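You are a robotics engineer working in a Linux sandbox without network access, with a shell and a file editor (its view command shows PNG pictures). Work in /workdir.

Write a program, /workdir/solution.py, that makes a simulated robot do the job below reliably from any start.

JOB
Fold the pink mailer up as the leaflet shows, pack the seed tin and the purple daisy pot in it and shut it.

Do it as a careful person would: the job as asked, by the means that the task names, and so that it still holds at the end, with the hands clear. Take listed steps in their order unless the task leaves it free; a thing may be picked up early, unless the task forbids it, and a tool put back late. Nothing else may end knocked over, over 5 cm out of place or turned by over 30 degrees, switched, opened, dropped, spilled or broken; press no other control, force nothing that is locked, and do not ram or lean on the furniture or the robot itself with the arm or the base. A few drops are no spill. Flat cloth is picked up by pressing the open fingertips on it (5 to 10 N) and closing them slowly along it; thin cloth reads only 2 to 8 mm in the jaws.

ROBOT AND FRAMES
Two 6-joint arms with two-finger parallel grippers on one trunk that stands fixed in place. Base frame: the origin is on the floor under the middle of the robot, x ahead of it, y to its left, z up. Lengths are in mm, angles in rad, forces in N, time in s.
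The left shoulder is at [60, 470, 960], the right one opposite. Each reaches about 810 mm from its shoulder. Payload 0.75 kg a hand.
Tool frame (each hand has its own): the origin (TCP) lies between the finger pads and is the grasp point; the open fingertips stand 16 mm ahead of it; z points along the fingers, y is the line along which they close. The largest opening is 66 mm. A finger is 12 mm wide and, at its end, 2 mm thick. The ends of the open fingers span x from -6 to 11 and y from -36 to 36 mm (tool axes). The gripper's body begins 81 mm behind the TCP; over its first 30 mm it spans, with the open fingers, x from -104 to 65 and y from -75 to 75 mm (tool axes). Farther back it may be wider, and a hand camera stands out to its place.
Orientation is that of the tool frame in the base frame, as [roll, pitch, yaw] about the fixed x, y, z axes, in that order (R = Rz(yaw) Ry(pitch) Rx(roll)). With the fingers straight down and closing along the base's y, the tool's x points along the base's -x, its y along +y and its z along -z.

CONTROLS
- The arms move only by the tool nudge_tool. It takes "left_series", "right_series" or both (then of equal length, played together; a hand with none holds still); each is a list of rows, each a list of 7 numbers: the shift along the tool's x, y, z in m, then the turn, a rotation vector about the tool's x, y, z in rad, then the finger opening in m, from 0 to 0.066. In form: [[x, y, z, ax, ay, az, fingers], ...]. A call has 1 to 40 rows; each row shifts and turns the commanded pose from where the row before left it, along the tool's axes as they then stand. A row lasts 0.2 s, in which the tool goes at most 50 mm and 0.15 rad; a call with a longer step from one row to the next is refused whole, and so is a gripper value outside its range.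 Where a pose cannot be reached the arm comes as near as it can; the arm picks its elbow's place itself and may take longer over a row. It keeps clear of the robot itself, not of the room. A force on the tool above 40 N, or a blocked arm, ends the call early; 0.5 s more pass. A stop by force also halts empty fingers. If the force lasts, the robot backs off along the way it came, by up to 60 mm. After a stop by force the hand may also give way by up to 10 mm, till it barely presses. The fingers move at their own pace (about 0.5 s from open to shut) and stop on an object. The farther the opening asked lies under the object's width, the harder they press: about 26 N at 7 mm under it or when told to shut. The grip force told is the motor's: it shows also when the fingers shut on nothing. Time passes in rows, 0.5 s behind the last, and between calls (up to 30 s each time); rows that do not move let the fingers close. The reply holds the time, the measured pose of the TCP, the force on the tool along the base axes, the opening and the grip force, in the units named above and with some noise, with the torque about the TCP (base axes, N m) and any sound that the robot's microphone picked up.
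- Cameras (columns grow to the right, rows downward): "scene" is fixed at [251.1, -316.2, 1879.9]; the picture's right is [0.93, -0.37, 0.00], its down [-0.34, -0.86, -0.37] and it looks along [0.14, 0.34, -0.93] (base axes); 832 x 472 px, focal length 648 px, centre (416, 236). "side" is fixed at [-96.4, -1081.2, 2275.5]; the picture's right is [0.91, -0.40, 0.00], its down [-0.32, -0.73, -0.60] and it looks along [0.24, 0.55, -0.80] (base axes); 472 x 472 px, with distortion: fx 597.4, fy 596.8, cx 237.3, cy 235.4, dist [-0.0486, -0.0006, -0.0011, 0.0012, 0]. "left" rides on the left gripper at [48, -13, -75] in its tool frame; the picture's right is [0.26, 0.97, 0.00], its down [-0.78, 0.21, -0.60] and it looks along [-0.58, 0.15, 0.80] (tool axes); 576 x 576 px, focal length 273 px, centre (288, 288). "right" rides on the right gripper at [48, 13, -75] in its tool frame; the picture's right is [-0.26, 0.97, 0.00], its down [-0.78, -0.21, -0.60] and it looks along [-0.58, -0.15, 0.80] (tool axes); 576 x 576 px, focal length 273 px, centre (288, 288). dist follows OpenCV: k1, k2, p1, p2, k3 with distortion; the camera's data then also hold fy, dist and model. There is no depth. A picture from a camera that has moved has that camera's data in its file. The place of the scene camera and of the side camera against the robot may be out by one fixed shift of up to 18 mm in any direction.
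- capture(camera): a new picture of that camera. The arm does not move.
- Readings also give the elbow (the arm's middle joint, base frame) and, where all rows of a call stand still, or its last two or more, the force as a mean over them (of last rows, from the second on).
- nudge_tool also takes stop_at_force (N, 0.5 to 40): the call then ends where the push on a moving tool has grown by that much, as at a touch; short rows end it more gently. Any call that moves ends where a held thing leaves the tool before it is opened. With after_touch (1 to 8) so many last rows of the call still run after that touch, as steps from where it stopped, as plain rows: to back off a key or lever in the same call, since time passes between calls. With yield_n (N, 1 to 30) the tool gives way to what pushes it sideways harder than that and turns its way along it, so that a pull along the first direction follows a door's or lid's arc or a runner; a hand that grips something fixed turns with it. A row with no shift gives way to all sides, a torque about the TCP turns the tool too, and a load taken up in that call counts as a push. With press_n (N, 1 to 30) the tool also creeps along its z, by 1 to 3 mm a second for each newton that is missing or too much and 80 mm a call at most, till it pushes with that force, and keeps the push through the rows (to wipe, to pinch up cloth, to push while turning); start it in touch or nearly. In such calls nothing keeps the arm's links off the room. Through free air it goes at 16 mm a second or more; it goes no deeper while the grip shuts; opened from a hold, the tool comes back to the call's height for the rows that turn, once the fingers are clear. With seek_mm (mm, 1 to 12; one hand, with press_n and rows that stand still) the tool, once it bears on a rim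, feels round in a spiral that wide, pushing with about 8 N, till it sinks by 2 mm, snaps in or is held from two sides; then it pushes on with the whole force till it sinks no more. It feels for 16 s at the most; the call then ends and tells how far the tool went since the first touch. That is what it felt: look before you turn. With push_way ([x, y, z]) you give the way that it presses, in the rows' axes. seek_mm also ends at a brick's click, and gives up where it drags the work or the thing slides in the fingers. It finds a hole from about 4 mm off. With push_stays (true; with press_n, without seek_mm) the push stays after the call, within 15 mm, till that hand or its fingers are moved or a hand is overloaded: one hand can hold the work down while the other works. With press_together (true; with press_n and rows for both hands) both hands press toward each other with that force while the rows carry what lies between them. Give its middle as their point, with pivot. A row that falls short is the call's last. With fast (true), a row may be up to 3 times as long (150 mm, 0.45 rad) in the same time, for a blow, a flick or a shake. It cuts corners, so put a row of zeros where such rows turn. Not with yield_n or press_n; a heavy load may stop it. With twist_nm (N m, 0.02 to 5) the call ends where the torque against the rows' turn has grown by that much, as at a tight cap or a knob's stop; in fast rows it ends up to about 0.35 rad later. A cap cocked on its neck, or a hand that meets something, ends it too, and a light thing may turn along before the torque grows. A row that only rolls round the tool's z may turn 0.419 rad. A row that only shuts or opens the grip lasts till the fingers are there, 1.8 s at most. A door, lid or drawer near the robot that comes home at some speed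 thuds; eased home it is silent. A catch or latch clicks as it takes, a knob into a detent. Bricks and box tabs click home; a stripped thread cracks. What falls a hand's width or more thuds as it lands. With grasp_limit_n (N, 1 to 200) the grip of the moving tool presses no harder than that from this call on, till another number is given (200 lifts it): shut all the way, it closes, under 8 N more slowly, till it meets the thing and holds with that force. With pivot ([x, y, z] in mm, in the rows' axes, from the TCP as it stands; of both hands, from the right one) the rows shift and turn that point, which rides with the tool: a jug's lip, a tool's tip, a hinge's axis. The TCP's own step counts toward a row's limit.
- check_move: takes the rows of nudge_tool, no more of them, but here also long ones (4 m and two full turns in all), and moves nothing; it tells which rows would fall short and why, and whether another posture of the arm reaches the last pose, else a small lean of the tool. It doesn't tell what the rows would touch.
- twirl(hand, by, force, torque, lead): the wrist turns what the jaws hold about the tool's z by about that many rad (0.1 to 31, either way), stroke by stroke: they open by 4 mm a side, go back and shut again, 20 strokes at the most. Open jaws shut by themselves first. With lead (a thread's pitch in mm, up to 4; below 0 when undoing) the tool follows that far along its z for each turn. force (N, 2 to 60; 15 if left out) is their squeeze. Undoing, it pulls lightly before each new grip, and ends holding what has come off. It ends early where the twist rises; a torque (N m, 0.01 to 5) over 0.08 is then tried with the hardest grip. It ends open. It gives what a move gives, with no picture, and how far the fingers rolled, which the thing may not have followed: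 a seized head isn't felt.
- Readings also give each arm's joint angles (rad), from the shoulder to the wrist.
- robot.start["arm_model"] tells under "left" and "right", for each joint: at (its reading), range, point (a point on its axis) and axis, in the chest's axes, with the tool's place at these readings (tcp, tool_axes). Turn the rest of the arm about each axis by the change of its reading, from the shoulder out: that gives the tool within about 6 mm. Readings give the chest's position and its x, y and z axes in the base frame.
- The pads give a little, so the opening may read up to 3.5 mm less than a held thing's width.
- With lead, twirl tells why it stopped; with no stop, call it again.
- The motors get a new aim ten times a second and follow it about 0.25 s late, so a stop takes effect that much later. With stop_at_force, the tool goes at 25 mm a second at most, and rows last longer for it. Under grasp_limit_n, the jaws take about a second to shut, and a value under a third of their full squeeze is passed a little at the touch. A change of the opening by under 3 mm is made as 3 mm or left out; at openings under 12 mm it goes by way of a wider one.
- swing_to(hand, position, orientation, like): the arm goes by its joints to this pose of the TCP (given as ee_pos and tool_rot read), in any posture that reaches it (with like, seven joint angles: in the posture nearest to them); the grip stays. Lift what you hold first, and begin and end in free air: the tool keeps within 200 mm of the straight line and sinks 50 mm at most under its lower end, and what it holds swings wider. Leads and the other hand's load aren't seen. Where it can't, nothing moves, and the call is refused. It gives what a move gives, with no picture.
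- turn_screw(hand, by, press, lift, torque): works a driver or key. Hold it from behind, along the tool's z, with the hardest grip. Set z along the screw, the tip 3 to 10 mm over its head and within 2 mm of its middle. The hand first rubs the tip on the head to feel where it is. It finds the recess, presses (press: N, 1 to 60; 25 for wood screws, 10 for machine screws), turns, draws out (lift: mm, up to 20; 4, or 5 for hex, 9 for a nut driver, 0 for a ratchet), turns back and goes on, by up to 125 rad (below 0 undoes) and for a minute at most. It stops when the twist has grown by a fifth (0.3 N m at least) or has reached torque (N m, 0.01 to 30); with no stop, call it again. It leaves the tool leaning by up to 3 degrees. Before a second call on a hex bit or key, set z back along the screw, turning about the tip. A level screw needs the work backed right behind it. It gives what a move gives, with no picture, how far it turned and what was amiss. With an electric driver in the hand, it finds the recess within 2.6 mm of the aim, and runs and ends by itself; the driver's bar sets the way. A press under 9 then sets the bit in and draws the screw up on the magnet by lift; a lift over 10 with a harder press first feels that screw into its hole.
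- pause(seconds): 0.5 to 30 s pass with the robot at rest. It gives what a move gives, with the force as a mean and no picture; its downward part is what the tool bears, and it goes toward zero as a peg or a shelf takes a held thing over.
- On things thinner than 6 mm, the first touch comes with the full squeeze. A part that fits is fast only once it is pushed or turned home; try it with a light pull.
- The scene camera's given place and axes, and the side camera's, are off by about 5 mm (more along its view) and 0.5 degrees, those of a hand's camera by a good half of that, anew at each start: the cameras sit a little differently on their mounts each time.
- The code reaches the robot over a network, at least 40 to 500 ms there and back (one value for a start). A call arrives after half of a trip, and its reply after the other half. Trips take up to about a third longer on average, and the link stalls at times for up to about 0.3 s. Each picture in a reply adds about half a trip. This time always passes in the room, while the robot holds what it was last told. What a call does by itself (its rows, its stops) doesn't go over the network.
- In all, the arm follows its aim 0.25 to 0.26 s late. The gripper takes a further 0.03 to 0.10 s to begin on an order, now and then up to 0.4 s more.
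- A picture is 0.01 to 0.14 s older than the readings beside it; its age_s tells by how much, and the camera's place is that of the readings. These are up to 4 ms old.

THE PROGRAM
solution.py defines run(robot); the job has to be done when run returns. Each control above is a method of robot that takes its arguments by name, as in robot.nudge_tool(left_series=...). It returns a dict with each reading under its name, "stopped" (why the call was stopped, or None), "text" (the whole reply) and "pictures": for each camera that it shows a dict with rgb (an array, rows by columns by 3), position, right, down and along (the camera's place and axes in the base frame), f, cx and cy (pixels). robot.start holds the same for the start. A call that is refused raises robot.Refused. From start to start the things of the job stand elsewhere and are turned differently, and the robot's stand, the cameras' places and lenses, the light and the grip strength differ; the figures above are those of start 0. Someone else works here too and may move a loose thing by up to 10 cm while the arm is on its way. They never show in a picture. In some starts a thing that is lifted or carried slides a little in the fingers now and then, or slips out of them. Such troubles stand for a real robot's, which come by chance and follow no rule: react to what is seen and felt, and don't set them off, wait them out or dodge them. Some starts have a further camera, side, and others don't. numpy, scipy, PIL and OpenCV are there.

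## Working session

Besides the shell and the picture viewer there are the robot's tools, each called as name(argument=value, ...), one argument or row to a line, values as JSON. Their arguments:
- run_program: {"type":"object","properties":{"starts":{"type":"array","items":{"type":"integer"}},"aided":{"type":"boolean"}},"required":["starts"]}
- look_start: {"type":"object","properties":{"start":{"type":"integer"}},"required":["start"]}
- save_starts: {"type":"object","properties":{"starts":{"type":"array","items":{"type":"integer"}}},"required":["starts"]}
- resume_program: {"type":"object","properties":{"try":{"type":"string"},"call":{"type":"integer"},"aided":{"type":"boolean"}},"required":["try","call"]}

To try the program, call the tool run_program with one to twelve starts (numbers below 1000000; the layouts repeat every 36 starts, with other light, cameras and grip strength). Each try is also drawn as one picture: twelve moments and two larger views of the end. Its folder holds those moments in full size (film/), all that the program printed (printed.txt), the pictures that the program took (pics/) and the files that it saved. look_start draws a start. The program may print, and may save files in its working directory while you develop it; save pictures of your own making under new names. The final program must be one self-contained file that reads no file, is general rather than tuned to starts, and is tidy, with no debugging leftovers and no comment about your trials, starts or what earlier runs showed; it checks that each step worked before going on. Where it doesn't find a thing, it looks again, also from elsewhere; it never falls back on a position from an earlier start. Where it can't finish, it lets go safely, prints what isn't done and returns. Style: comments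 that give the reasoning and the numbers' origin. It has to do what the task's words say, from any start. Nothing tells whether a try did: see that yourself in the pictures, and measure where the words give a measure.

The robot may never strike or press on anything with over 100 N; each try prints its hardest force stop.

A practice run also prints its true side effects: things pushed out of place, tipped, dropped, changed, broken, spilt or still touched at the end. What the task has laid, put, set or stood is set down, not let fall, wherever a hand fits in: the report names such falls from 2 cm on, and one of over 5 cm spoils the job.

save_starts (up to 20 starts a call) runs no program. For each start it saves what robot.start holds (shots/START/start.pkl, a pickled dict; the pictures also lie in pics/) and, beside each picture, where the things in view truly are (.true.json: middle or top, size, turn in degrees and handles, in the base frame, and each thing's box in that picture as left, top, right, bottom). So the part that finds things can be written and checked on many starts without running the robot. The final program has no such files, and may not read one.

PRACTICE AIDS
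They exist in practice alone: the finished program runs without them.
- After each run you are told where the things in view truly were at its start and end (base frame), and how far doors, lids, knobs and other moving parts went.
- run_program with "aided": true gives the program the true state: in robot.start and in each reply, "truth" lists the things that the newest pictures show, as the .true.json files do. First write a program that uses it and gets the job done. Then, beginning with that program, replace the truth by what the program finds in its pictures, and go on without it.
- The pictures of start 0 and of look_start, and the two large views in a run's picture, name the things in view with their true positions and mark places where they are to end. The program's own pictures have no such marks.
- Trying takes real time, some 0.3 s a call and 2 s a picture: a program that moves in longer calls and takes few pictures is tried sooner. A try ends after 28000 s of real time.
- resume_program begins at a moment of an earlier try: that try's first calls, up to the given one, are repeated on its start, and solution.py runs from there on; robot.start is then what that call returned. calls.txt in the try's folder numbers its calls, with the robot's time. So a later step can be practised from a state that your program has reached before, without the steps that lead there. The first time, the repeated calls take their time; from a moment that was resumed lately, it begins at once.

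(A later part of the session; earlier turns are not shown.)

run_program(
  starts=[1008,1011,1014,1017,1020,1023,1026,1029,1032,1035,1038,1041],
)

```text
start 1008: the program ran to its end; ended at 920 s after 600 calls; force stops 0; side effects: none; picture: runs/081_start1008/film.png
truly, at the start (base frame, mm): pink mailer middle [319.0, 202.0, 741.0], turned -98.0 degrees; seed tin middle [332.0, -81.0, 749.0], turned 105.0 degrees; pink mailer inside top [323.0, 201.0, 743.0], turned -98.0 degrees; purple daisy pot middle [492.0, 3.0, 758.0], turned 118.0 degrees; pink mailer right inner wall middle [295.0, 17.0, 741.0], turned to 0.0 degrees (shut 90.0, open 0.0); pink mailer right wall top middle [299.0, 51.0, 741.0], turned to 0.0 degrees (shut 90.0, open 0.0); pink mailer right outer wall middle [304.0, 87.0, 741.0], turned to -0.0 degrees (shut 90.0, open 0.0); pink mailer right back ear middle [390.0, 88.0, 741.0], turned to 0.0 degrees (shut 90.0, open 0.0); pink mailer left back ear middle [418.0, 294.0, 741.0], turned to 0.0 degrees (shut 90.0, open 0.0); pink mailer left outer wall middle [335.0, 317.0, 741.0], turned to -0.0 degrees (shut 90.0, open 0.0); pink mailer left wall top middle [340.0, 353.0, 741.0], turned to 0.0 degrees (shut 90.0, open 0.0); pink mailer right lid wing middle [477.0, 84.0, 741.0], turned to 0.0 degrees (shut 90.0, open 0.0); pink mailer back wall middle [405.0, 190.0, 741.0], turned to -0.0 degrees (shut 90.0, open 0.0); pink mailer left lid wing middle [502.0, 274.0, 741.0], turned to 0.0 degrees (shut 90.0, open 0.0); pink mailer left inner wall middle [344.0, 387.0, 741.0], turned to 0.0 degrees (shut 90.0, open 0.0); pink mailer right front ear middle [221.0, 110.0, 741.0], turned to -0.0 degrees (shut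 90.0, open 0.0)
truly, at the end (base frame, mm): pink mailer middle [404.0, 16.0, 741.0], turned -91.0 degrees; seed tin middle [565.0, -121.0, 749.0], turned 104.0 degrees; pink mailer inside top [408.0, 16.0, 743.0], turned -91.0 degrees; purple daisy pot middle [639.0, -157.0, 758.0], turned 117.0 degrees; pink mailer right lid wing middle [464.0, -82.0, 858.0], turned to 0.1 degrees (shut 90.0, open 0.0); pink mailer left lid wing middle [468.0, 110.0, 858.0], turned to 1.0 degrees (shut 90.0, open 0.0); pink mailer right wall top middle [402.0, -64.0, 807.0], turned to 80.9 degrees (shut 90.0, open 0.0); pink mailer left wall top middle [405.0, 96.0, 807.0], turned to 81.6 degrees (shut 90.0, open 0.0); pink mailer right outer wall middle [402.0, -68.0, 774.0], turned to 89.6 degrees (shut 90.0, open 0.0); pink mailer right back ear middle [432.0, -65.0, 773.0], turned to 89.5 degrees (shut 90.0, open 0.0); pink mailer right inner wall middle [402.0, -61.0, 776.0], turned to 98.4 degrees (shut 90.0, open 0.0); pink mailer tuck flap middle [479.0, 14.0, 938.0], turned to 0.1 degrees (shut 90.0, open 0.0); pink mailer right front ear middle [372.0, -64.0, 773.0], turned to 89.5 degrees (shut 90.0, open 0.0); pink mailer left outer wall middle [405.0, 99.0, 774.0], turned to 89.6 degrees (shut 90.0, open 0.0); pink mailer left inner wall middle [405.0, 92.0, 776.0], turned to 97.7 degrees (shut 90.0, open 0.0); pink mailer left back ear middle [436.0, 95.0, 773.0], turned to 89.5 degrees (shut 90.0, open 0.0)
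truly, parts that move: pink mailer right inner wall turns from 90 (shut) to 0 (open) degrees: 0 at the start, 0 to 109.1 on the way, 98.4 at the end; pink mailer right wall top turns from 90 (shut) to 0 (open) degrees: 0 at the start, 0 to 99.2 on the way, 80.9 at the end; pink mailer right outer wall turns from 90 (shut) to 0 (open) degrees: -0 at the start, -0.1 to 90.4 on the way, 89.6 at the end; pink mailer right back ear turns from 90 (shut) to 0 (open) degrees: 0 at the start, -28 to 172 on the way, 89.5 at the end; pink mailer left back ear turns from 90 (shut) to 0 (open) degrees: 0 at the start, -16.8 to 172 on the way, 89.5 at the end; pink mailer left outer wall turns from 90 (shut) to 0 (open) degrees: -0 at the start, -0 to 90.7 on the way, 89.6 at the end; pink mailer left wall top turns from 90 (shut) to 0 (open) degrees: 0 at the start, 0 to 92.4 on the way, 81.6 at the end; pink mailer right lid wing turns from 90 (shut) to 0 (open) degrees: 0 at the start, 0 to 0.1 on the way, 0.1 at the end
Not done: could not pack the seed tin, nor do what comes after it.

start 1011: the program ran to its end; ended at 1307 s after 656 calls; force stops 0; side effects: none; picture: runs/081_start1011/film.png
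truly, at the start (base frame, mm): pink mailer middle [367.0, 128.0, 741.0], turned -71.0 degrees; seed tin middle [412.0, -144.0, 749.0], turned -30.0 degrees; pink mailer inside top [371.0, 129.0, 743.0], turned -71.0 degrees; purple daisy pot middle [489.0, -4.0, 758.0], turned -99.0 degrees; pink mailer left outer wall middle [328.0, 237.0, 741.0], turned to -0.0 degrees (shut 90.0, open 0.0); pink mailer left back ear middle [413.0, 254.0, 741.0], turned to 0.0 degrees (shut 90.0, open 0.0); pink mailer left wall top middle [316.0, 271.0, 741.0], turned to 0.0 degrees (shut 90.0, open 0.0); pink mailer right inner wall middle [429.0, -49.0, 741.0], turned to 0.0 degrees (shut 90.0, open 0.0); pink mailer back wall middle [449.0, 156.0, 741.0], turned to -0.0 degrees (shut 90.0, open 0.0); pink mailer left front ear middle [252.0, 197.0, 741.0], turned to -0.0 degrees (shut 90.0, open 0.0); pink mailer right wall top middle [418.0, -16.0, 741.0], turned to 0.0 degrees (shut 90.0, open 0.0); pink mailer left inner wall middle [305.0, 304.0, 741.0], turned to 0.0 degrees (shut 90.0, open 0.0); pink mailer front wall middle [286.0, 99.0, 741.0], turned to 0.0 degrees (shut 90.0, open 0.0); pink mailer left lid wing middle [497.0, 275.0, 741.0], turned to 0.0 degrees (shut 90.0, open 0.0); pink mailer right front ear middle [321.0, 1.0, 741.0], turned to -0.0 degrees (shut 90.0, open 0.0); pink mailer right outer wall middle [406.0, 18.0, 741.0], turned to -0.0 degrees (shut 90.0, open 0.0)
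truly, at the end (base frame, mm): pink mailer middle [391.0, 12.0, 741.0], turned -93.0 degrees; seed tin middle [389.0, -6.0, 752.0], turned -50.0 degrees; pink mailer inside top [395.0, 12.0, 743.0], turned -93.0 degrees; purple daisy pot middle [410.0, 41.0, 761.0], turned -91.0 degrees; pink mailer right wall top middle [387.0, -68.0, 806.0], turned to 92.8 degrees (shut 90.0, open 0.0); pink mailer left wall top middle [394.0, 93.0, 806.0], turned to 92.8 degrees (shut 90.0, open 0.0); pink mailer left outer wall middle [394.0, 96.0, 774.0], turned to 89.6 degrees (shut 90.0, open 0.0); pink mailer right outer wall middle [387.0, -71.0, 774.0], turned to 89.6 degrees (shut 90.0, open 0.0); pink mailer right back ear middle [417.0, -69.0, 772.0], turned to 89.5 degrees (shut 90.0, open 0.0); pink mailer right lid wing middle [389.0, -59.0, 780.0], turned to 91.8 degrees (shut 90.0, open 0.0); pink mailer left lid wing middle [395.0, 83.0, 780.0], turned to 93.5 degrees (shut 90.0, open 0.0); pink mailer left back ear middle [424.0, 91.0, 772.0], turned to 89.5 degrees (shut 90.0, open 0.0); pink mailer right inner wall middle [387.0, -64.0, 774.0], turned to 86.5 degrees (shut 90.0, open 0.0); pink mailer left inner wall middle [394.0, 89.0, 774.0], turned to 86.5 degrees (shut 90.0, open 0.0); pink mailer left front ear middle [364.0, 94.0, 773.0], turned to 89.7 degrees (shut 90.0, open 0.0); pink mailer right front ear middle [357.0, -66.0, 773.0], turned to 89.9 degrees (shut 90.0, open 0.0)
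truly, parts that move: pink mailer left outer wall turns from 90 (shut) to 0 (open) degrees: -0 at the start, -0 to 90.9 on the way, 89.6 at the end; pink mailer left back ear turns from 90 (shut) to 0 (open) degrees: 0 at the start, -19.1 to 172 on the way, 89.5 at the end; pink mailer left wall top turns from 90 (shut) to 0 (open) degrees: 0 at the start, 0 to 94 on the way, 92.8 at the end; pink mailer right inner wall turns from 90 (shut) to 0 (open) degrees: 0 at the start, 0 to 109.4 on the way, 86.5 at the end; pink mailer back wall turns from 90 (shut) to 0 (open) degrees: -0 at the start, -0 to 150.5 on the way, 90.2 at the end; pink mailer left front ear turns from 90 (shut) to 0 (open) degrees: -0 at the start, -11.6 to 172 on the way, 89.7 at the end; pink mailer right wall top turns from 90 (shut) to 0 (open) degrees: 0 at the start, 0 to 99.1 on the way, 92.8 at the end; pink mailer left inner wall turns from 90 (shut) to 0 (open) degrees: 0 at the start, 0 to 110 on the way, 86.5 at the end
The mailer is folded, packed and shut.

start 1014: the program ran to its end; ended at 1131 s after 638 calls; force stops 0; side effects: none; picture: runs/081_start1014/film.png
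truly, at the start (base frame, mm): pink mailer middle [246.0, 59.0, 741.0], turned -86.0 degrees; seed tin middle [400.0, -194.0, 749.0], turned 24.0 degrees; pink mailer inside top [250.0, 60.0, 743.0], turned -86.0 degrees; purple daisy pot middle [528.0, -151.0, 758.0], turned -177.0 degrees; pink mailer back wall middle [333.0, 65.0, 741.0], turned to -0.0 degrees (shut 90.0, open 0.0); pink mailer lid middle [417.0, 71.0, 741.0], turned to -0.0 degrees (shut 90.0, open 0.0); pink mailer left back ear middle [324.0, 169.0, 741.0], turned to 0.0 degrees (shut 90.0, open 0.0); pink mailer right back ear middle [338.0, -38.0, 741.0], turned to 0.0 degrees (shut 90.0, open 0.0); pink mailer right inner wall middle [260.0, -127.0, 741.0], turned to 0.0 degrees (shut 90.0, open 0.0); pink mailer left lid wing middle [410.0, 167.0, 741.0], turned to 0.0 degrees (shut 90.0, open 0.0); pink mailer right wall top middle [257.0, -92.0, 741.0], turned to 0.0 degrees (shut 90.0, open 0.0); pink mailer right lid wing middle [424.0, -24.0, 741.0], turned to 0.0 degrees (shut 90.0, open 0.0); pink mailer right outer wall middle [254.0, -56.0, 741.0], turned to -0.0 degrees (shut 90.0, open 0.0); pink mailer left outer wall middle [238.0, 175.0, 741.0], turned to -0.0 degrees (shut 90.0, open 0.0); pink mailer tuck flap middle [498.0, 77.0, 741.0], turned to -0.0 degrees (shut 90.0, open 0.0); pink mailer left wall top middle [235.0, 211.0, 741.0], turned to 0.0 degrees (shut 90.0, open 0.0)
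truly, at the end (base frame, mm): pink mailer middle [385.0, 17.0, 741.0], turned -88.0 degrees; seed tin middle [381.0, 1.0, 752.0], turned 15.0 degrees; pink mailer inside top [389.0, 18.0, 743.0], turned -88.0 degrees; purple daisy pot middle [401.0, 46.0, 761.0], turned -165.0 degrees; pink mailer right wall top middle [387.0, -63.0, 806.0], turned to 93.1 degrees (shut 90.0, open 0.0); pink mailer left wall top middle [382.0, 98.0, 806.0], turned to 93.1 degrees (shut 90.0, open 0.0); pink mailer right outer wall middle [387.0, -66.0, 774.0], turned to 89.6 degrees (shut 90.0, open 0.0); pink mailer left outer wall middle [382.0, 101.0, 774.0], turned to 89.6 degrees (shut 90.0, open 0.0); pink mailer right lid wing middle [388.0, -54.0, 780.0], turned to 92.4 degrees (shut 90.0, open 0.0); pink mailer right back ear middle [417.0, -62.0, 772.0], turned to 89.5 degrees (shut 90.0, open 0.0); pink mailer right inner wall middle [387.0, -59.0, 774.0], turned to 86.3 degrees (shut 90.0, open 0.0); pink mailer left back ear middle [411.0, 98.0, 772.0], turned to 89.5 degrees (shut 90.0, open 0.0); pink mailer left lid wing middle [384.0, 88.0, 780.0], turned to 93.8 degrees (shut 90.0, open 0.0); pink mailer right front ear middle [357.0, -63.0, 773.0], turned to 89.9 degrees (shut 90.0, open 0.0); pink mailer left inner wall middle [382.0, 94.0, 774.0], turned to 86.3 degrees (shut 90.0, open 0.0); pink mailer left front ear middle [352.0, 96.0, 773.0], turned to 89.8 degrees (shut 90.0, open 0.0)
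truly, parts that move: pink mailer back wall turns from 90 (shut) to 0 (open) degrees: -0 at the start, -0 to 148.6 on the way, 91.2 at the end; pink mailer lid turns from 90 (shut) to 0 (open) degrees: -0 at the start, -8.1 to 91.4 on the way, 91.3 at the end; pink mailer left back ear turns from 90 (shut) to 0 (open) degrees: 0 at the start, -15.8 to 172 on the way, 89.5 at the end; pink mailer right back ear turns from 90 (shut) to 0 (open) degrees: 0 at the start, -26.6 to 172 on the way, 89.5 at the end; pink mailer right inner wall turns from 90 (shut) to 0 (open) degrees: 0 at the start, 0 to 110.5 on the way, 86.3 at the end; pink mailer left lid wing turns from 90 (shut) to 0 (open) degrees: 0 at the start, -2.5 to 172 on the way, 93.8 at the end; pink mailer right wall top turns from 90 (shut) to 0 (open) degrees: 0 at the start, 0 to 98.5 on the way, 93.1 at the end; pink mailer right lid wing turns from 90 (shut) to 0 (open) degrees: 0 at the start, 0 to 172 on the way, 92.4 at the end
The mailer is folded, packed and shut.

start 1017: the program ran to its end; ended at 1113 s after 637 calls; force stops 0; side effects: none; picture: runs/081_start1017/film.png
truly, at the start (base frame, mm): pink mailer middle [346.0, 169.0, 741.0], turned -55.0 degrees; seed tin middle [329.0, -59.0, 749.0], turned -116.0 degrees; pink mailer inside top [349.0, 171.0, 743.0], turned -55.0 degrees; purple daisy pot middle [543.0, -61.0, 758.0], turned -2.0 degrees; pink mailer lid middle [485.0, 268.0, 741.0], turned to -0.0 degrees (shut 90.0, open 0.0); pink mailer back wall middle [416.0, 219.0, 741.0], turned to -0.0 degrees (shut 90.0, open 0.0); pink mailer left lid wing middle [430.0, 346.0, 741.0], turned to 0.0 degrees (shut 90.0, open 0.0); pink mailer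 left back ear middle [355.0, 302.0, 741.0], turned to 0.0 degrees (shut 90.0, open 0.0); pink mailer tuck flap middle [552.0, 314.0, 741.0], turned to -0.0 degrees (shut 90.0, open 0.0); pink mailer right lid wing middle [541.0, 189.0, 741.0], turned to 0.0 degrees (shut 90.0, open 0.0); pink mailer right back ear middle [475.0, 133.0, 741.0], turned to 0.0 degrees (shut 90.0, open 0.0); pink mailer left outer wall middle [279.0, 263.0, 741.0], turned to -0.0 degrees (shut 90.0, open 0.0); pink mailer left wall top middle [258.0, 293.0, 741.0], turned to 0.0 degrees (shut 90.0, open 0.0); pink mailer right outer wall middle [413.0, 74.0, 741.0], turned to -0.0 degrees (shut 90.0, open 0.0); pink mailer right front ear middle [336.0, 35.0, 741.0], turned to -0.0 degrees (shut 90.0, open 0.0); pink mailer left inner wall middle [237.0, 321.0, 741.0], turned to 0.0 degrees (shut 90.0, open 0.0)
truly, at the end (base frame, mm): pink mailer middle [384.0, 4.0, 741.0], turned -91.0 degrees; seed tin middle [380.0, -12.0, 752.0], turned -127.0 degrees; pink mailer inside top [388.0, 4.0, 743.0], turned -91.0 degrees; pink mailer left wall top middle [386.0, 84.0, 806.0], turned to 92.9 degrees (shut 90.0, open 0.0); pink mailer right wall top middle [383.0, -76.0, 806.0], turned to 93.2 degrees (shut 90.0, open 0.0); pink mailer left outer wall middle [386.0, 87.0, 774.0], turned to 89.6 degrees (shut 90.0, open 0.0); pink mailer right outer wall middle [382.0, -80.0, 774.0], turned to 89.6 degrees (shut 90.0, open 0.0); pink mailer right lid wing middle [384.0, -68.0, 780.0], turned to 91.3 degrees (shut 90.0, open 0.0); pink mailer left lid wing middle [387.0, 74.0, 780.0], turned to 93.9 degrees (shut 90.0, open 0.0); pink mailer right back ear middle [412.0, -77.0, 772.0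], turned to 90.0 degrees (shut 90.0, open 0.0); pink mailer left back ear middle [415.0, 83.0, 772.0], turned to 89.5 degrees (shut 90.0, open 0.0); pink mailer left inner wall middle [386.0, 80.0, 774.0], turned to 86.5 degrees (shut 90.0, open 0.0); pink mailer right inner wall middle [383.0, -73.0, 774.0], turned to 86.2 degrees (shut 90.0, open 0.0); pink mailer left front ear middle [355.0, 85.0, 773.0], turned to 89.6 degrees (shut 90.0, open 0.0); pink mailer right front ear middle [352.0, -76.0, 773.0], turned to 89.7 degrees (shut 90.0, open 0.0); pink mailer lid middle [384.0, 4.0, 804.0], turned to 91.3 degrees (shut 90.0, open 0.0)
truly, parts that move: pink mailer lid turns from 90 (shut) to 0 (open) degrees: -0 at the start, -9.1 to 91.4 on the way, 91.3 at the end; pink mailer back wall turns from 90 (shut) to 0 (open) degrees: -0 at the start, -0 to 149.2 on the way, 90.4 at the end; pink mailer left lid wing turns from 90 (shut) to 0 (open) degrees: 0 at the start, -4.6 to 172 on the way, 93.9 at the end; pink mailer left back ear turns from 90 (shut) to 0 (open) degrees: 0 at the start, -16.7 to 172 on the way, 89.5 at the end; pink mailer tuck flap turns from 90 (shut) to 0 (open) degrees: -0 at the start, -0.8 to 104.3 on the way, 88.3 at the end; pink mailer right lid wing turns from 90 (shut) to 0 (open) degrees: 0 at the start, 0 to 172 on the way, 91.3 at the end; pink mailer right back ear turns from 90 (shut) to 0 (open) degrees: 0 at the start, -27.9 to 172 on the way, 90 at the end; pink mailer left outer wall turns from 90 (shut) to 0 (open) degrees: -0 at the start, -0.2 to 90.5 on the way, 89.6 at the end
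The mailer is folded, packed and shut.

start 1020: the program ran to its end; ended at 1108 s after 617 calls; force stops 0; side effects: none; picture: runs/081_start1020/film.png
truly, at the start (base frame, mm): pink mailer middle [301.0, 15.0, 741.0], turned -87.0 degrees; seed tin middle [578.0, -105.0, 749.0], turned -116.0 degrees; pink mailer inside top [305.0, 15.0, 743.0], turned -87.0 degrees; purple daisy pot middle [452.0, -187.0, 758.0], turned -37.0 degrees; pink mailer right inner wall middle [312.0, -172.0, 741.0], turned to 0.0 degrees (shut 90.0, open 0.0); pink mailer left back ear middle [379.0, 124.0, 741.0], turned to 0.0 degrees (shut 90.0, open 0.0); pink mailer left outer wall middle [294.0, 131.0, 741.0], turned to -0.0 degrees (shut 90.0, open 0.0); pink mailer right wall top middle [309.0, -137.0, 741.0], turned to 0.0 degrees (shut 90.0, open 0.0); pink mailer left wall top middle [292.0, 167.0, 741.0], turned to 0.0 degrees (shut 90.0, open 0.0); pink mailer right back ear middle [392.0, -84.0, 741.0], turned to 0.0 degrees (shut 90.0, open 0.0); pink mailer back wall middle [387.0, 20.0, 741.0], turned to -0.0 degrees (shut 90.0, open 0.0); pink mailer right outer wall middle [307.0, -101.0, 741.0], turned to -0.0 degrees (shut 90.0, open 0.0); pink mailer left inner wall middle [290.0, 202.0, 741.0], turned to 0.0 degrees (shut 90.0, open 0.0); pink mailer right lid wing middle [477.0, -71.0, 741.0], turned to 0.0 degrees (shut 90.0, open 0.0); pink mailer left front ear middle [210.0, 114.0, 741.0], turned to -0.0 degrees (shut 90.0, open 0.0); pink mailer left lid wing middle [466.0, 121.0, 741.0], turned to 0.0 degrees (shut 90.0, open 0.0)
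truly, at the end (base frame, mm): pink mailer middle [387.0, 5.0, 741.0], turned -92.0 degrees; seed tin middle [383.0, -15.0, 752.0], turned -126.0 degrees; pink mailer inside top [391.0, 5.0, 743.0], turned -92.0 degrees; purple daisy pot middle [406.0, 32.0, 761.0], turned -33.0 degrees; pink mailer right wall top middle [384.0, -75.0, 806.0], turned to 91.1 degrees (shut 90.0, open 0.0); pink mailer left wall top middle [390.0, 85.0, 806.0], turned to 93.5 degrees (shut 90.0, open 0.0); pink mailer right outer wall middle [384.0, -79.0, 774.0], turned to 89.6 degrees (shut 90.0, open 0.0); pink mailer right back ear middle [413.0, -76.0, 772.0], turned to 89.5 degrees (shut 90.0, open 0.0); pink mailer right lid wing middle [385.0, -66.0, 780.0], turned to 92.1 degrees (shut 90.0, open 0.0); pink mailer left outer wall middle [390.0, 88.0, 774.0], turned to 89.6 degrees (shut 90.0, open 0.0); pink mailer right inner wall middle [384.0, -71.0, 774.0], turned to 88.3 degrees (shut 90.0, open 0.0); pink mailer left lid wing middle [391.0, 76.0, 780.0], turned to 93.0 degrees (shut 90.0, open 0.0); pink mailer left back ear middle [420.0, 84.0, 772.0], turned to 89.5 degrees (shut 90.0, open 0.0); pink mailer left inner wall middle [390.0, 81.0, 774.0], turned to 85.8 degrees (shut 90.0, open 0.0); pink mailer right front ear middle [353.0, -74.0, 773.0], turned to 89.8 degrees (shut 90.0, open 0.0); pink mailer left front ear middle [360.0, 86.0, 773.0], turned to 89.5 degrees (shut 90.0, open 0.0)
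truly, parts that move: pink mailer right inner wall turns from 90 (shut) to 0 (open) degrees: 0 at the start, 0 to 110.4 on the way, 88.3 at the end; pink mailer left back ear turns from 90 (shut) to 0 (open) degrees: 0 at the start, -16.4 to 172 on the way, 89.5 at the end; pink mailer left outer wall turns from 90 (shut) to 0 (open) degrees: -0 at the start, -0 to 90.5 on the way, 89.6 at the end; pink mailer right wall top turns from 90 (shut) to 0 (open) degrees: 0 at the start, 0 to 99.1 on the way, 91.1 at the end; pink mailer left wall top turns from 90 (shut) to 0 (open) degrees: 0 at the start, 0 to 94.7 on the way, 93.5 at the end; pink mailer right back ear turns from 90 (shut) to 0 (open) degrees: 0 at the start, -28.9 to 172 on the way, 89.5 at the end; pink mailer back wall turns from 90 (shut) to 0 (open) degrees: -0 at the start, -0 to 149.7 on the way, 90.2 at the end; pink mailer right outer wall turns from 90 (shut) to 0 (open) degrees: -0 at the start, -0.1 to 90.5 on the way, 89.6 at the end
The mailer is folded, packed and shut.

start 1023: the program ran to its end; ended at 1304 s after 633 calls; force stops 0; side effects: none; picture: runs/081_start1023/film.png
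truly, at the start (base frame, mm): pink mailer middle [274.0, -14.0, 741.0], turned -107.0 degrees; seed tin middle [485.0, -225.0, 749.0], turned -66.0 degrees; pink mailer inside top [278.0, -15.0, 743.0], turned -107.0 degrees; purple daisy pot middle [383.0, -258.0, 758.0], turned -4.0 degrees; pink mailer back wall middle [356.0, -40.0, 741.0], turned to -0.0 degrees (shut 90.0, open 0.0); pink mailer left outer wall middle [308.0, 96.0, 741.0], turned to -0.0 degrees (shut 90.0, open 0.0); pink mailer front wall middle [192.0, 12.0, 741.0], turned to 0.0 degrees (shut 90.0, open 0.0); pink mailer left back ear middle [386.0, 59.0, 741.0], turned to 0.0 degrees (shut 90.0, open 0.0); pink mailer left front ear middle [224.0, 110.0, 741.0], turned to -0.0 degrees (shut 90.0, open 0.0); pink mailer left wall top middle [319.0, 131.0, 741.0], turned to 0.0 degrees (shut 90.0, open 0.0); pink mailer right outer wall middle [239.0, -125.0, 741.0], turned to -0.0 degrees (shut 90.0, open 0.0); pink mailer right back ear middle [324.0, -139.0, 741.0], turned to 0.0 degrees (shut 90.0, open 0.0); pink mailer left inner wall middle [330.0, 164.0, 741.0], turned to 0.0 degrees (shut 90.0, open 0.0); pink mailer lid middle [437.0, -65.0, 741.0], turned to -0.0 degrees (shut 90.0, open 0.0); pink mailer right front ear middle [162.0, -88.0, 741.0], turned to -0.0 degrees (shut 90.0, open 0.0); pink mailer left lid wing middle [466.0, 26.0, 741.0], turned to 0.0 degrees (shut 90.0, open 0.0)
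truly, at the end (base frame, mm): pink mailer middle [399.0, 9.0, 741.0], turned -94.0 degrees; seed tin middle [391.0, -7.0, 752.0], turned -80.0 degrees; pink mailer inside top [403.0, 9.0, 743.0], turned -94.0 degrees; purple daisy pot middle [422.0, 39.0, 761.0], turned 2.0 degrees; pink mailer right wall top middle [394.0, -71.0, 806.0], turned to 91.5 degrees (shut 90.0, open 0.0); pink mailer left wall top middle [404.0, 89.0, 806.0], turned to 93.0 degrees (shut 90.0, open 0.0); pink mailer right outer wall middle [393.0, -74.0, 774.0], turned to 89.6 degrees (shut 90.0, open 0.0); pink mailer right back ear middle [423.0, -73.0, 772.0], turned to 89.5 degrees (shut 90.0, open 0.0); pink mailer left outer wall middle [404.0, 92.0, 774.0], turned to 89.6 degrees (shut 90.0, open 0.0); pink mailer right lid wing middle [395.0, -62.0, 780.0], turned to 92.8 degrees (shut 90.0, open 0.0); pink mailer right inner wall middle [394.0, -67.0, 774.0], turned to 87.9 degrees (shut 90.0, open 0.0); pink mailer left lid wing middle [405.0, 79.0, 780.0], turned to 93.3 degrees (shut 90.0, open 0.0); pink mailer left inner wall middle [404.0, 85.0, 774.0], turned to 86.4 degrees (shut 90.0, open 0.0); pink mailer left back ear middle [433.0, 87.0, 772.0], turned to 90.0 degrees (shut 90.0, open 0.0); pink mailer left front ear middle [373.0, 91.0, 773.0], turned to 89.8 degrees (shut 90.0, open 0.0); pink mailer right front ear middle [363.0, -69.0, 773.0], turned to 89.8 degrees (shut 90.0, open 0.0)
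truly, parts that move: pink mailer back wall turns from 90 (shut) to 0 (open) degrees: -0 at the start, -0 to 149.3 on the way, 90.2 at the end; pink mailer left outer wall turns from 90 (shut) to 0 (open) degrees: -0 at the start, -0.1 to 90.6 on the way, 89.6 at the end; pink mailer front wall turns from 90 (shut) to 0 (open) degrees: 0 at the start, 0 to 142.1 on the way, 89.2 at the end; pink mailer left back ear turns from 90 (shut) to 0 (open) degrees: 0 at the start, -17.3 to 172 on the way, 90 at the end; pink mailer left front ear turns from 90 (shut) to 0 (open) degrees: -0 at the start, -8.7 to 172 on the way, 89.8 at the end; pink mailer left wall top turns from 90 (shut) to 0 (open) degrees: 0 at the start, 0 to 94.1 on the way, 93 at the end; pink mailer right outer wall turns from 90 (shut) to 0 (open) degrees: -0 at the start, -0.1 to 90.5 on the way, 89.6 at the end; pink mailer right back ear turns from 90 (shut) to 0 (open) degrees: 0 at the start, -28.7 to 172 on the way, 89.5 at the end
The mailer is folded, packed and shut.

start 1026: the program ran to its end; ended at 1254 s after 645 calls; force stops 0; side effects: none; picture: runs/081_start1026/film.png
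truly, at the start (base frame, mm): pink mailer middle [236.0, 3.0, 741.0], turned -98.0 degrees; seed tin middle [274.0, -280.0, 749.0], turned 0.0 degrees; pink mailer inside top [240.0, 3.0, 743.0], turned -98.0 degrees; purple daisy pot middle [469.0, -247.0, 758.0], turned 94.0 degrees; pink mailer back wall middle [322.0, -9.0, 741.0], turned to -0.0 degrees (shut 90.0, open 0.0); pink mailer lid middle [406.0, -21.0, 741.0], turned to -0.0 degrees (shut 90.0, open 0.0); pink mailer left back ear middle [336.0, 94.0, 741.0], turned to 0.0 degrees (shut 90.0, open 0.0); pink mailer left lid wing middle [420.0, 73.0, 741.0], turned to 0.0 degrees (shut 90.0, open 0.0); pink mailer right back ear middle [306.0, -112.0, 741.0], turned to 0.0 degrees (shut 90.0, open 0.0); pink mailer right lid wing middle [392.0, -116.0, 741.0], turned to 0.0 degrees (shut 90.0, open 0.0); pink mailer tuck flap middle [486.0, -33.0, 741.0], turned to -0.0 degrees (shut 90.0, open 0.0); pink mailer left outer wall middle [253.0, 118.0, 741.0], turned to -0.0 degrees (shut 90.0, open 0.0); pink mailer right outer wall middle [220.0, -111.0, 741.0], turned to -0.0 degrees (shut 90.0, open 0.0); pink mailer left wall top middle [258.0, 154.0, 741.0], turned to 0.0 degrees (shut 90.0, open 0.0); pink mailer right wall top middle [214.0, -147.0, 741.0], turned to 0.0 degrees (shut 90.0, open 0.0); pink mailer front wall middle [151.0, 16.0, 741.0], turned to 0.0 degrees (shut 90.0, open 0.0)
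truly, at the end (base frame, mm): pink mailer middle [394.0, 11.0, 741.0], turned -92.0 degrees; seed tin middle [391.0, -8.0, 752.0], turned -22.0 degrees; pink mailer inside top [398.0, 11.0, 743.0], turned -92.0 degrees; purple daisy pot middle [416.0, 39.0, 761.0], turned 99.0 degrees; pink mailer right wall top middle [391.0, -69.0, 806.0], turned to 93.2 degrees (shut 90.0, open 0.0); pink mailer left wall top middle [396.0, 91.0, 806.0], turned to 93.0 degrees (shut 90.0, open 0.0); pink mailer right outer wall middle [391.0, -73.0, 774.0], turned to 89.6 degrees (shut 90.0, open 0.0); pink mailer left outer wall middle [396.0, 94.0, 774.0], turned to 89.6 degrees (shut 90.0, open 0.0); pink mailer right back ear middle [420.0, -70.0, 772.0], turned to 89.5 degrees (shut 90.0, open 0.0); pink mailer right lid wing middle [393.0, -61.0, 780.0], turned to 91.8 degrees (shut 90.0, open 0.0); pink mailer left lid wing middle [397.0, 81.0, 780.0], turned to 93.4 degrees (shut 90.0, open 0.0); pink mailer right inner wall middle [391.0, -66.0, 774.0], turned to 86.2 degrees (shut 90.0, open 0.0); pink mailer left back ear middle [426.0, 90.0, 772.0], turned to 89.9 degrees (shut 90.0, open 0.0); pink mailer left inner wall middle [396.0, 87.0, 774.0], turned to 86.4 degrees (shut 90.0, open 0.0); pink mailer left front ear middle [366.0, 92.0, 773.0], turned to 90.0 degrees (shut 90.0, open 0.0); pink mailer lid middle [394.0, 11.0, 804.0], turned to 91.5 degrees (shut 90.0, open 0.0)
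truly, parts that move: pink mailer back wall turns from 90 (shut) to 0 (open) degrees: -0 at the start, -0 to 150.1 on the way, 90.2 at the end; pink mailer lid turns from 90 (shut) to 0 (open) degrees: -0 at the start, -9.1 to 91.5 on the way, 91.5 at the end; pink mailer left back ear turns from 90 (shut) to 0 (open) degrees: 0 at the start, -18.8 to 172 on the way, 89.9 at the end; pink mailer left lid wing turns from 90 (shut) to 0 (open) degrees: 0 at the start, -3.8 to 172 on the way, 93.4 at the end; pink mailer right back ear turns from 90 (shut) to 0 (open) degrees: 0 at the start, -30.8 to 172 on the way, 89.5 at the end; pink mailer right lid wing turns from 90 (shut) to 0 (open) degrees: 0 at the start, 0 to 172 on the way, 91.8 at the end; pink mailer tuck flap turns from 90 (shut) to 0 (open) degrees: -0 at the start, -0.3 to 112 on the way, 88.1 at the end; pink mailer left outer wall turns from 90 (shut) to 0 (open) degrees: -0 at the start, -0 to 90.7 on the way, 89.6 at the end
trying again to move the purple daisy pot aside: the purple daisy pot is not in the jaws
The mailer is folded, packed and shut.

start 1029: the program ran to its end; ended at 1090 s after 618 calls; force stops 0; side effects: none; picture: runs/081_start1029/film.png
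truly, at the start (base frame, mm): pink mailer middle [344.0, 71.0, 741.0], turned -89.0 degrees; seed tin middle [460.0, -129.0, 749.0], turned 55.0 degrees; pink mailer inside top [348.0, 71.0, 743.0], turned -89.0 degrees; purple daisy pot middle [611.0, -109.0, 758.0], turned -142.0 degrees; pink mailer left outer wall middle [342.0, 187.0, 741.0], turned to -0.0 degrees (shut 90.0, open 0.0); pink mailer left front ear middle [257.0, 174.0, 741.0], turned to -0.0 degrees (shut 90.0, open 0.0); pink mailer left wall top middle [341.0, 223.0, 741.0], turned to 0.0 degrees (shut 90.0, open 0.0); pink mailer front wall middle [258.0, 70.0, 741.0], turned to -0.0 degrees (shut 90.0, open 0.0); pink mailer left inner wall middle [341.0, 258.0, 741.0], turned to 0.0 degrees (shut 90.0, open 0.0); pink mailer left back ear middle [427.0, 176.0, 741.0], turned to 0.0 degrees (shut 90.0, open 0.0); pink mailer right inner wall middle [347.0, -116.0, 741.0], turned to 0.0 degrees (shut 90.0, open 0.0); pink mailer back wall middle [430.0, 73.0, 741.0], turned to -0.0 degrees (shut 90.0, open 0.0); pink mailer right wall top middle [346.0, -80.0, 741.0], turned to 0.0 degrees (shut 90.0, open 0.0); pink mailer right outer wall middle [345.0, -45.0, 741.0], turned to -0.0 degrees (shut 90.0, open 0.0); pink mailer right front ear middle [260.0, -34.0, 741.0], turned to -0.0 degrees (shut 90.0, open 0.0); pink mailer left lid wing middle [514.0, 170.0, 741.0], turned to 0.0 degrees (shut 90.0, open 0.0)
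truly, at the end (base frame, mm): pink mailer middle [394.0, 20.0, 741.0], turned -92.0 degrees; seed tin middle [391.0, 3.0, 752.0], turned 44.0 degrees; pink mailer inside top [398.0, 20.0, 743.0], turned -92.0 degrees; purple daisy pot middle [416.0, 51.0, 761.0], turned -140.0 degrees; pink mailer right wall top middle [392.0, -60.0, 806.0], turned to 92.9 degrees (shut 90.0, open 0.0); pink mailer left wall top middle [396.0, 101.0, 806.0], turned to 92.9 degrees (shut 90.0, open 0.0); pink mailer right outer wall middle [391.0, -63.0, 774.0], turned to 89.6 degrees (shut 90.0, open 0.0); pink mailer right back ear middle [421.0, -60.0, 772.0], turned to 89.5 degrees (shut 90.0, open 0.0); pink mailer right lid wing middle [393.0, -51.0, 780.0], turned to 91.3 degrees (shut 90.0, open 0.0); pink mailer left outer wall middle [396.0, 104.0, 774.0], turned to 89.6 degrees (shut 90.0, open 0.0); pink mailer right inner wall middle [392.0, -56.0, 774.0], turned to 86.5 degrees (shut 90.0, open 0.0); pink mailer left lid wing middle [397.0, 92.0, 780.0], turned to 91.8 degrees (shut 90.0, open 0.0); pink mailer left inner wall middle [396.0, 97.0, 774.0], turned to 86.4 degrees (shut 90.0, open 0.0); pink mailer right front ear middle [361.0, -59.0, 773.0], turned to 89.8 degrees (shut 90.0, open 0.0); pink mailer left back ear middle [426.0, 100.0, 772.0], turned to 89.5 degrees (shut 90.0, open 0.0); pink mailer left front ear middle [366.0, 101.0, 773.0], turned to 89.5 degrees (shut 90.0, open 0.0)
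truly, parts that move: pink mailer left outer wall turns from 90 (shut) to 0 (open) degrees: -0 at the start, -0.5 to 90.5 on the way, 89.6 at the end; pink mailer left front ear turns from 90 (shut) to 0 (open) degrees: -0 at the start, -10.4 to 172 on the way, 89.5 at the end; pink mailer left wall top turns from 90 (shut) to 0 (open) degrees: 0 at the start, 0 to 94.1 on the way, 92.9 at the end; pink mailer front wall turns from 90 (shut) to 0 (open) degrees: -0 at the start, -0 to 143 on the way, 89.2 at the end; pink mailer left inner wall turns from 90 (shut) to 0 (open) degrees: 0 at the start, 0 to 109.8 on the way, 86.4 at the end; pink mailer left back ear turns from 90 (shut) to 0 (open) degrees: 0 at the start, -15.5 to 172 on the way, 89.5 at the end; pink mailer right inner wall turns from 90 (shut) to 0 (open) degrees: 0 at the start, 0 to 109.4 on the way, 86.5 at the end; pink mailer back wall turns from 90 (shut) to 0 (open) degrees: -0 at the start, -0 to 148.1 on the way, 90.1 at the end
The mailer is folded, packed and shut.

start 1032: the program ran to its end; ended at 1162 s after 642 calls; force stops 0; side effects: none; picture: runs/081_start1032/film.png
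truly, at the start (base frame, mm): pink mailer middle [331.0, 73.0, 741.0], turned -95.0 degrees; seed tin middle [602.0, -224.0, 749.0], turned -99.0 degrees; pink mailer inside top [335.0, 72.0, 743.0], turned -95.0 degrees; purple daisy pot middle [503.0, -117.0, 758.0], turned -157.0 degrees; pink mailer right inner wall middle [315.0, -114.0, 741.0], turned to 0.0 degrees (shut 90.0, open 0.0); pink mailer right wall top middle [318.0, -79.0, 741.0], turned to 0.0 degrees (shut 90.0, open 0.0); pink mailer right outer wall middle [321.0, -43.0, 741.0], turned to -0.0 degrees (shut 90.0, open 0.0); pink mailer front wall middle [245.0, 80.0, 741.0], turned to 0.0 degrees (shut 90.0, open 0.0); pink mailer right back ear middle [407.0, -38.0, 741.0], turned to 0.0 degrees (shut 90.0, open 0.0); pink mailer right front ear middle [237.0, -23.0, 741.0], turned to -0.0 degrees (shut 90.0, open 0.0); pink mailer left front ear middle [256.0, 183.0, 741.0], turned to -0.0 degrees (shut 90.0, open 0.0); pink mailer left outer wall middle [341.0, 188.0, 741.0], turned to -0.0 degrees (shut 90.0, open 0.0); pink mailer back wall middle [418.0, 65.0, 741.0], turned to -0.0 degrees (shut 90.0, open 0.0); pink mailer left wall top middle [344.0, 224.0, 741.0], turned to 0.0 degrees (shut 90.0, open 0.0); pink mailer right lid wing middle [494.0, -38.0, 741.0], turned to 0.0 degrees (shut 90.0, open 0.0); pink mailer left back ear middle [425.0, 169.0, 741.0], turned to 0.0 degrees (shut 90.0, open 0.0)
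truly, at the end (base frame, mm): pink mailer middle [389.0, 10.0, 741.0], turned -92.0 degrees; seed tin middle [386.0, -8.0, 752.0], turned -106.0 degrees; pink mailer inside top [393.0, 10.0, 743.0], turned -92.0 degrees; purple daisy pot middle [412.0, 38.0, 761.0], turned -150.0 degrees; pink mailer right wall top middle [386.0, -70.0, 806.0], turned to 92.9 degrees (shut 90.0, open 0.0); pink mailer left wall top middle [392.0, 90.0, 806.0], turned to 91.5 degrees (shut 90.0, open 0.0); pink mailer right outer wall middle [386.0, -74.0, 774.0], turned to 89.6 degrees (shut 90.0, open 0.0); pink mailer left outer wall middle [392.0, 93.0, 774.0], turned to 89.6 degrees (shut 90.0, open 0.0); pink mailer right back ear middle [416.0, -71.0, 772.0], turned to 89.5 degrees (shut 90.0, open 0.0); pink mailer left lid wing middle [393.0, 81.0, 780.0], turned to 91.9 degrees (shut 90.0, open 0.0); pink mailer right lid wing middle [388.0, -60.0, 780.0], turned to 94.4 degrees (shut 90.0, open 0.0); pink mailer right inner wall middle [386.0, -67.0, 774.0], turned to 86.5 degrees (shut 90.0, open 0.0); pink mailer left inner wall middle [392.0, 86.0, 774.0], turned to 87.8 degrees (shut 90.0, open 0.0); pink mailer left back ear middle [422.0, 89.0, 772.0], turned to 89.5 degrees (shut 90.0, open 0.0); pink mailer left front ear middle [362.0, 91.0, 773.0], turned to 89.6 degrees (shut 90.0, open 0.0); pink mailer lid middle [389.0, 10.0, 804.0], turned to 91.3 degrees (shut 90.0, open 0.0)
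truly, parts that move: pink mailer right inner wall turns from 90 (shut) to 0 (open) degrees: 0 at the start, 0 to 108.9 on the way, 86.5 at the end; pink mailer right wall top turns from 90 (shut) to 0 (open) degrees: 0 at the start, 0 to 99.1 on the way, 92.9 at the end; pink mailer right outer wall turns from 90 (shut) to 0 (open) degrees: -0 at the start, -0.4 to 90.4 on the way, 89.6 at the end; pink mailer front wall turns from 90 (shut) to 0 (open) degrees: 0 at the start, 0 to 143.9 on the way, 89.2 at the end; pink mailer right back ear turns from 90 (shut) to 0 (open) degrees: 0 at the start, -28.5 to 172 on the way, 89.5 at the end; pink mailer right front ear turns from 90 (shut) to 0 (open) degrees: -0 at the start, -12.8 to 172 on the way, 89.5 at the end; pink mailer left front ear turns from 90 (shut) to 0 (open) degrees: -0 at the start, -12.5 to 172 on the way, 89.6 at the end; pink mailer left outer wall turns from 90 (shut) to 0 (open) degrees: -0 at the start, -0.3 to 90.7 on the way, 89.6 at the end
The mailer is folded, packed and shut.

start 1035: the program ran to its end; ended at 1173 s after 653 calls; force stops 0; side effects: none; picture: runs/081_start1035/film.png
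truly, at the start (base frame, mm): pink mailer middle [385.0, 114.0, 741.0], turned -59.0 degrees; seed tin middle [303.0, -198.0, 749.0], turned -172.0 degrees; pink mailer inside top [388.0, 116.0, 743.0], turned -59.0 degrees; purple daisy pot middle [583.0, -173.0, 758.0], turned 171.0 degrees; pink mailer left front ear middle [259.0, 159.0, 741.0], turned to -0.0 degrees (shut 90.0, open 0.0); pink mailer left outer wall middle [325.0, 214.0, 741.0], turned to -0.0 degrees (shut 90.0, open 0.0); pink mailer left wall top middle [307.0, 244.0, 741.0], turned to 0.0 degrees (shut 90.0, open 0.0); pink mailer front wall middle [311.0, 70.0, 741.0], turned to 0.0 degrees (shut 90.0, open 0.0); pink mailer left inner wall middle [289.0, 275.0, 741.0], turned to 0.0 degrees (shut 90.0, open 0.0); pink mailer left back ear middle [404.0, 247.0, 741.0], turned to 0.0 degrees (shut 90.0, open 0.0); pink mailer back wall middle [459.0, 159.0, 741.0], turned to -0.0 degrees (shut 90.0, open 0.0); pink mailer right front ear middle [366.0, -18.0, 741.0], turned to -0.0 degrees (shut 90.0, open 0.0); pink mailer right outer wall middle [445.0, 15.0, 741.0], turned to -0.0 degrees (shut 90.0, open 0.0); pink mailer left lid wing middle [482.0, 285.0, 741.0], turned to 0.0 degrees (shut 90.0, open 0.0); pink mailer right back ear middle [512.0, 69.0, 741.0], turned to 0.0 degrees (shut 90.0, open 0.0); pink mailer lid middle [532.0, 203.0, 741.0], turned to -0.0 degrees (shut 90.0, open 0.0)
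truly, at the end (base frame, mm): pink mailer middle [391.0, 20.0, 741.0], turned -91.0 degrees; seed tin middle [387.0, 1.0, 752.0], turned 176.0 degrees; pink mailer inside top [395.0, 20.0, 743.0], turned -91.0 degrees; purple daisy pot middle [412.0, 48.0, 761.0], turned 177.0 degrees; pink mailer right wall top middle [389.0, -60.0, 806.0], turned to 92.9 degrees (shut 90.0, open 0.0); pink mailer left wall top middle [393.0, 100.0, 806.0], turned to 92.9 degrees (shut 90.0, open 0.0); pink mailer right outer wall middle [389.0, -63.0, 774.0], turned to 89.6 degrees (shut 90.0, open 0.0); pink mailer left outer wall middle [393.0, 104.0, 774.0], turned to 89.6 degrees (shut 90.0, open 0.0); pink mailer right lid wing middle [390.0, -50.0, 780.0], turned to 93.4 degrees (shut 90.0, open 0.0); pink mailer right back ear middle [418.0, -60.0, 772.0], turned to 89.9 degrees (shut 90.0, open 0.0); pink mailer right inner wall middle [389.0, -56.0, 774.0], turned to 86.5 degrees (shut 90.0, open 0.0); pink mailer left lid wing middle [394.0, 92.0, 780.0], turned to 91.7 degrees (shut 90.0, open 0.0); pink mailer left inner wall middle [392.0, 97.0, 774.0], turned to 86.4 degrees (shut 90.0, open 0.0); pink mailer left back ear middle [422.0, 99.0, 772.0], turned to 90.0 degrees (shut 90.0, open 0.0); pink mailer right front ear middle [358.0, -59.0, 773.0], turned to 89.5 degrees (shut 90.0, open 0.0); pink mailer left front ear middle [362.0, 101.0, 773.0], turned to 89.6 degrees (shut 90.0, open 0.0)
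truly, parts that move: pink mailer left front ear turns from 90 (shut) to 0 (open) degrees: -0 at the start, -11 to 172 on the way, 89.6 at the end; pink mailer left outer wall turns from 90 (shut) to 0 (open) degrees: -0 at the start, -0.1 to 90.5 on the way, 89.6 at the end; pink mailer left wall top turns from 90 (shut) to 0 (open) degrees: 0 at the start, 0 to 94.1 on the way, 92.9 at the end; pink mailer front wall turns from 90 (shut) to 0 (open) degrees: 0 at the start, 0 to 143.2 on the way, 89.2 at the end; pink mailer left inner wall turns from 90 (shut) to 0 (open) degrees: 0 at the start, 0 to 109.8 on the way, 86.4 at the end; pink mailer left back ear turns from 90 (shut) to 0 (open) degrees: 0 at the start, -18.9 to 172 on the way, 90 at the end; pink mailer back wall turns from 90 (shut) to 0 (open) degrees: -0 at the start, -0 to 149.7 on the way, 90.2 at the end; pink mailer right front ear turns from 90 (shut) to 0 (open) degrees: -0 at the start, -11.5 to 172 on the way, 89.5 at the end
The mailer is folded, packed and shut.

start 1038: the program ran to its end; ended at 1166 s after 635 calls; force stops 0; side effects: none; picture: runs/081_start1038/film.png
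truly, at the start (base frame, mm): pink mailer middle [304.0, 130.0, 741.0], turned -89.0 degrees; seed tin middle [327.0, -202.0, 749.0], turned -103.0 degrees; pink mailer inside top [308.0, 130.0, 743.0], turned -89.0 degrees; purple daisy pot middle [461.0, -104.0, 758.0], turned 80.0 degrees; pink mailer left back ear middle [387.0, 235.0, 741.0], turned to 0.0 degrees (shut 90.0, open 0.0); pink mailer left lid wing middle [474.0, 229.0, 741.0], turned to 0.0 degrees (shut 90.0, open 0.0); pink mailer left outer wall middle [302.0, 246.0, 741.0], turned to -0.0 degrees (shut 90.0, open 0.0); pink mailer back wall middle [390.0, 132.0, 741.0], turned to -0.0 degrees (shut 90.0, open 0.0); pink mailer left wall top middle [302.0, 282.0, 741.0], turned to 0.0 degrees (shut 90.0, open 0.0); pink mailer right inner wall middle [306.0, -57.0, 741.0], turned to 0.0 degrees (shut 90.0, open 0.0); pink mailer lid middle [475.0, 133.0, 741.0], turned to -0.0 degrees (shut 90.0, open 0.0); pink mailer left inner wall middle [301.0, 317.0, 741.0], turned to 0.0 degrees (shut 90.0, open 0.0); pink mailer right wall top middle [306.0, -22.0, 741.0], turned to 0.0 degrees (shut 90.0, open 0.0); pink mailer right outer wall middle [305.0, 14.0, 741.0], turned to -0.0 degrees (shut 90.0, open 0.0); pink mailer tuck flap middle [556.0, 134.0, 741.0], turned to -0.0 degrees (shut 90.0, open 0.0); pink mailer left front ear middle [217.0, 233.0, 741.0], turned to -0.0 degrees (shut 90.0, open 0.0)
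truly, at the end (base frame, mm): pink mailer middle [386.0, 19.0, 741.0], turned -94.0 degrees; seed tin middle [381.0, 4.0, 752.0], turned -110.0 degrees; pink mailer inside top [390.0, 19.0, 743.0], turned -94.0 degrees; purple daisy pot middle [409.0, 49.0, 761.0], turned 92.0 degrees; pink mailer right wall top middle [381.0, -61.0, 806.0], turned to 93.1 degrees (shut 90.0, open 0.0); pink mailer left wall top middle [391.0, 100.0, 806.0], turned to 93.2 degrees (shut 90.0, open 0.0); pink mailer right outer wall middle [381.0, -64.0, 774.0], turned to 89.6 degrees (shut 90.0, open 0.0); pink mailer right back ear middle [411.0, -62.0, 772.0], turned to 89.5 degrees (shut 90.0, open 0.0); pink mailer left outer wall middle [391.0, 103.0, 774.0], turned to 89.6 degrees (shut 90.0, open 0.0); pink mailer right lid wing middle [383.0, -51.0, 780.0], turned to 93.3 degrees (shut 90.0, open 0.0); pink mailer right inner wall middle [381.0, -57.0, 774.0], turned to 86.3 degrees (shut 90.0, open 0.0); pink mailer left lid wing middle [392.0, 90.0, 780.0], turned to 93.4 degrees (shut 90.0, open 0.0); pink mailer left inner wall middle [391.0, 96.0, 774.0], turned to 86.1 degrees (shut 90.0, open 0.0); pink mailer left back ear middle [420.0, 98.0, 772.0], turned to 89.6 degrees (shut 90.0, open 0.0); pink mailer left front ear middle [361.0, 101.0, 773.0], turned to 89.8 degrees (shut 90.0, open 0.0); pink mailer right front ear middle [351.0, -58.0, 773.0], turned to 89.9 degrees (shut 90.0, open 0.0)
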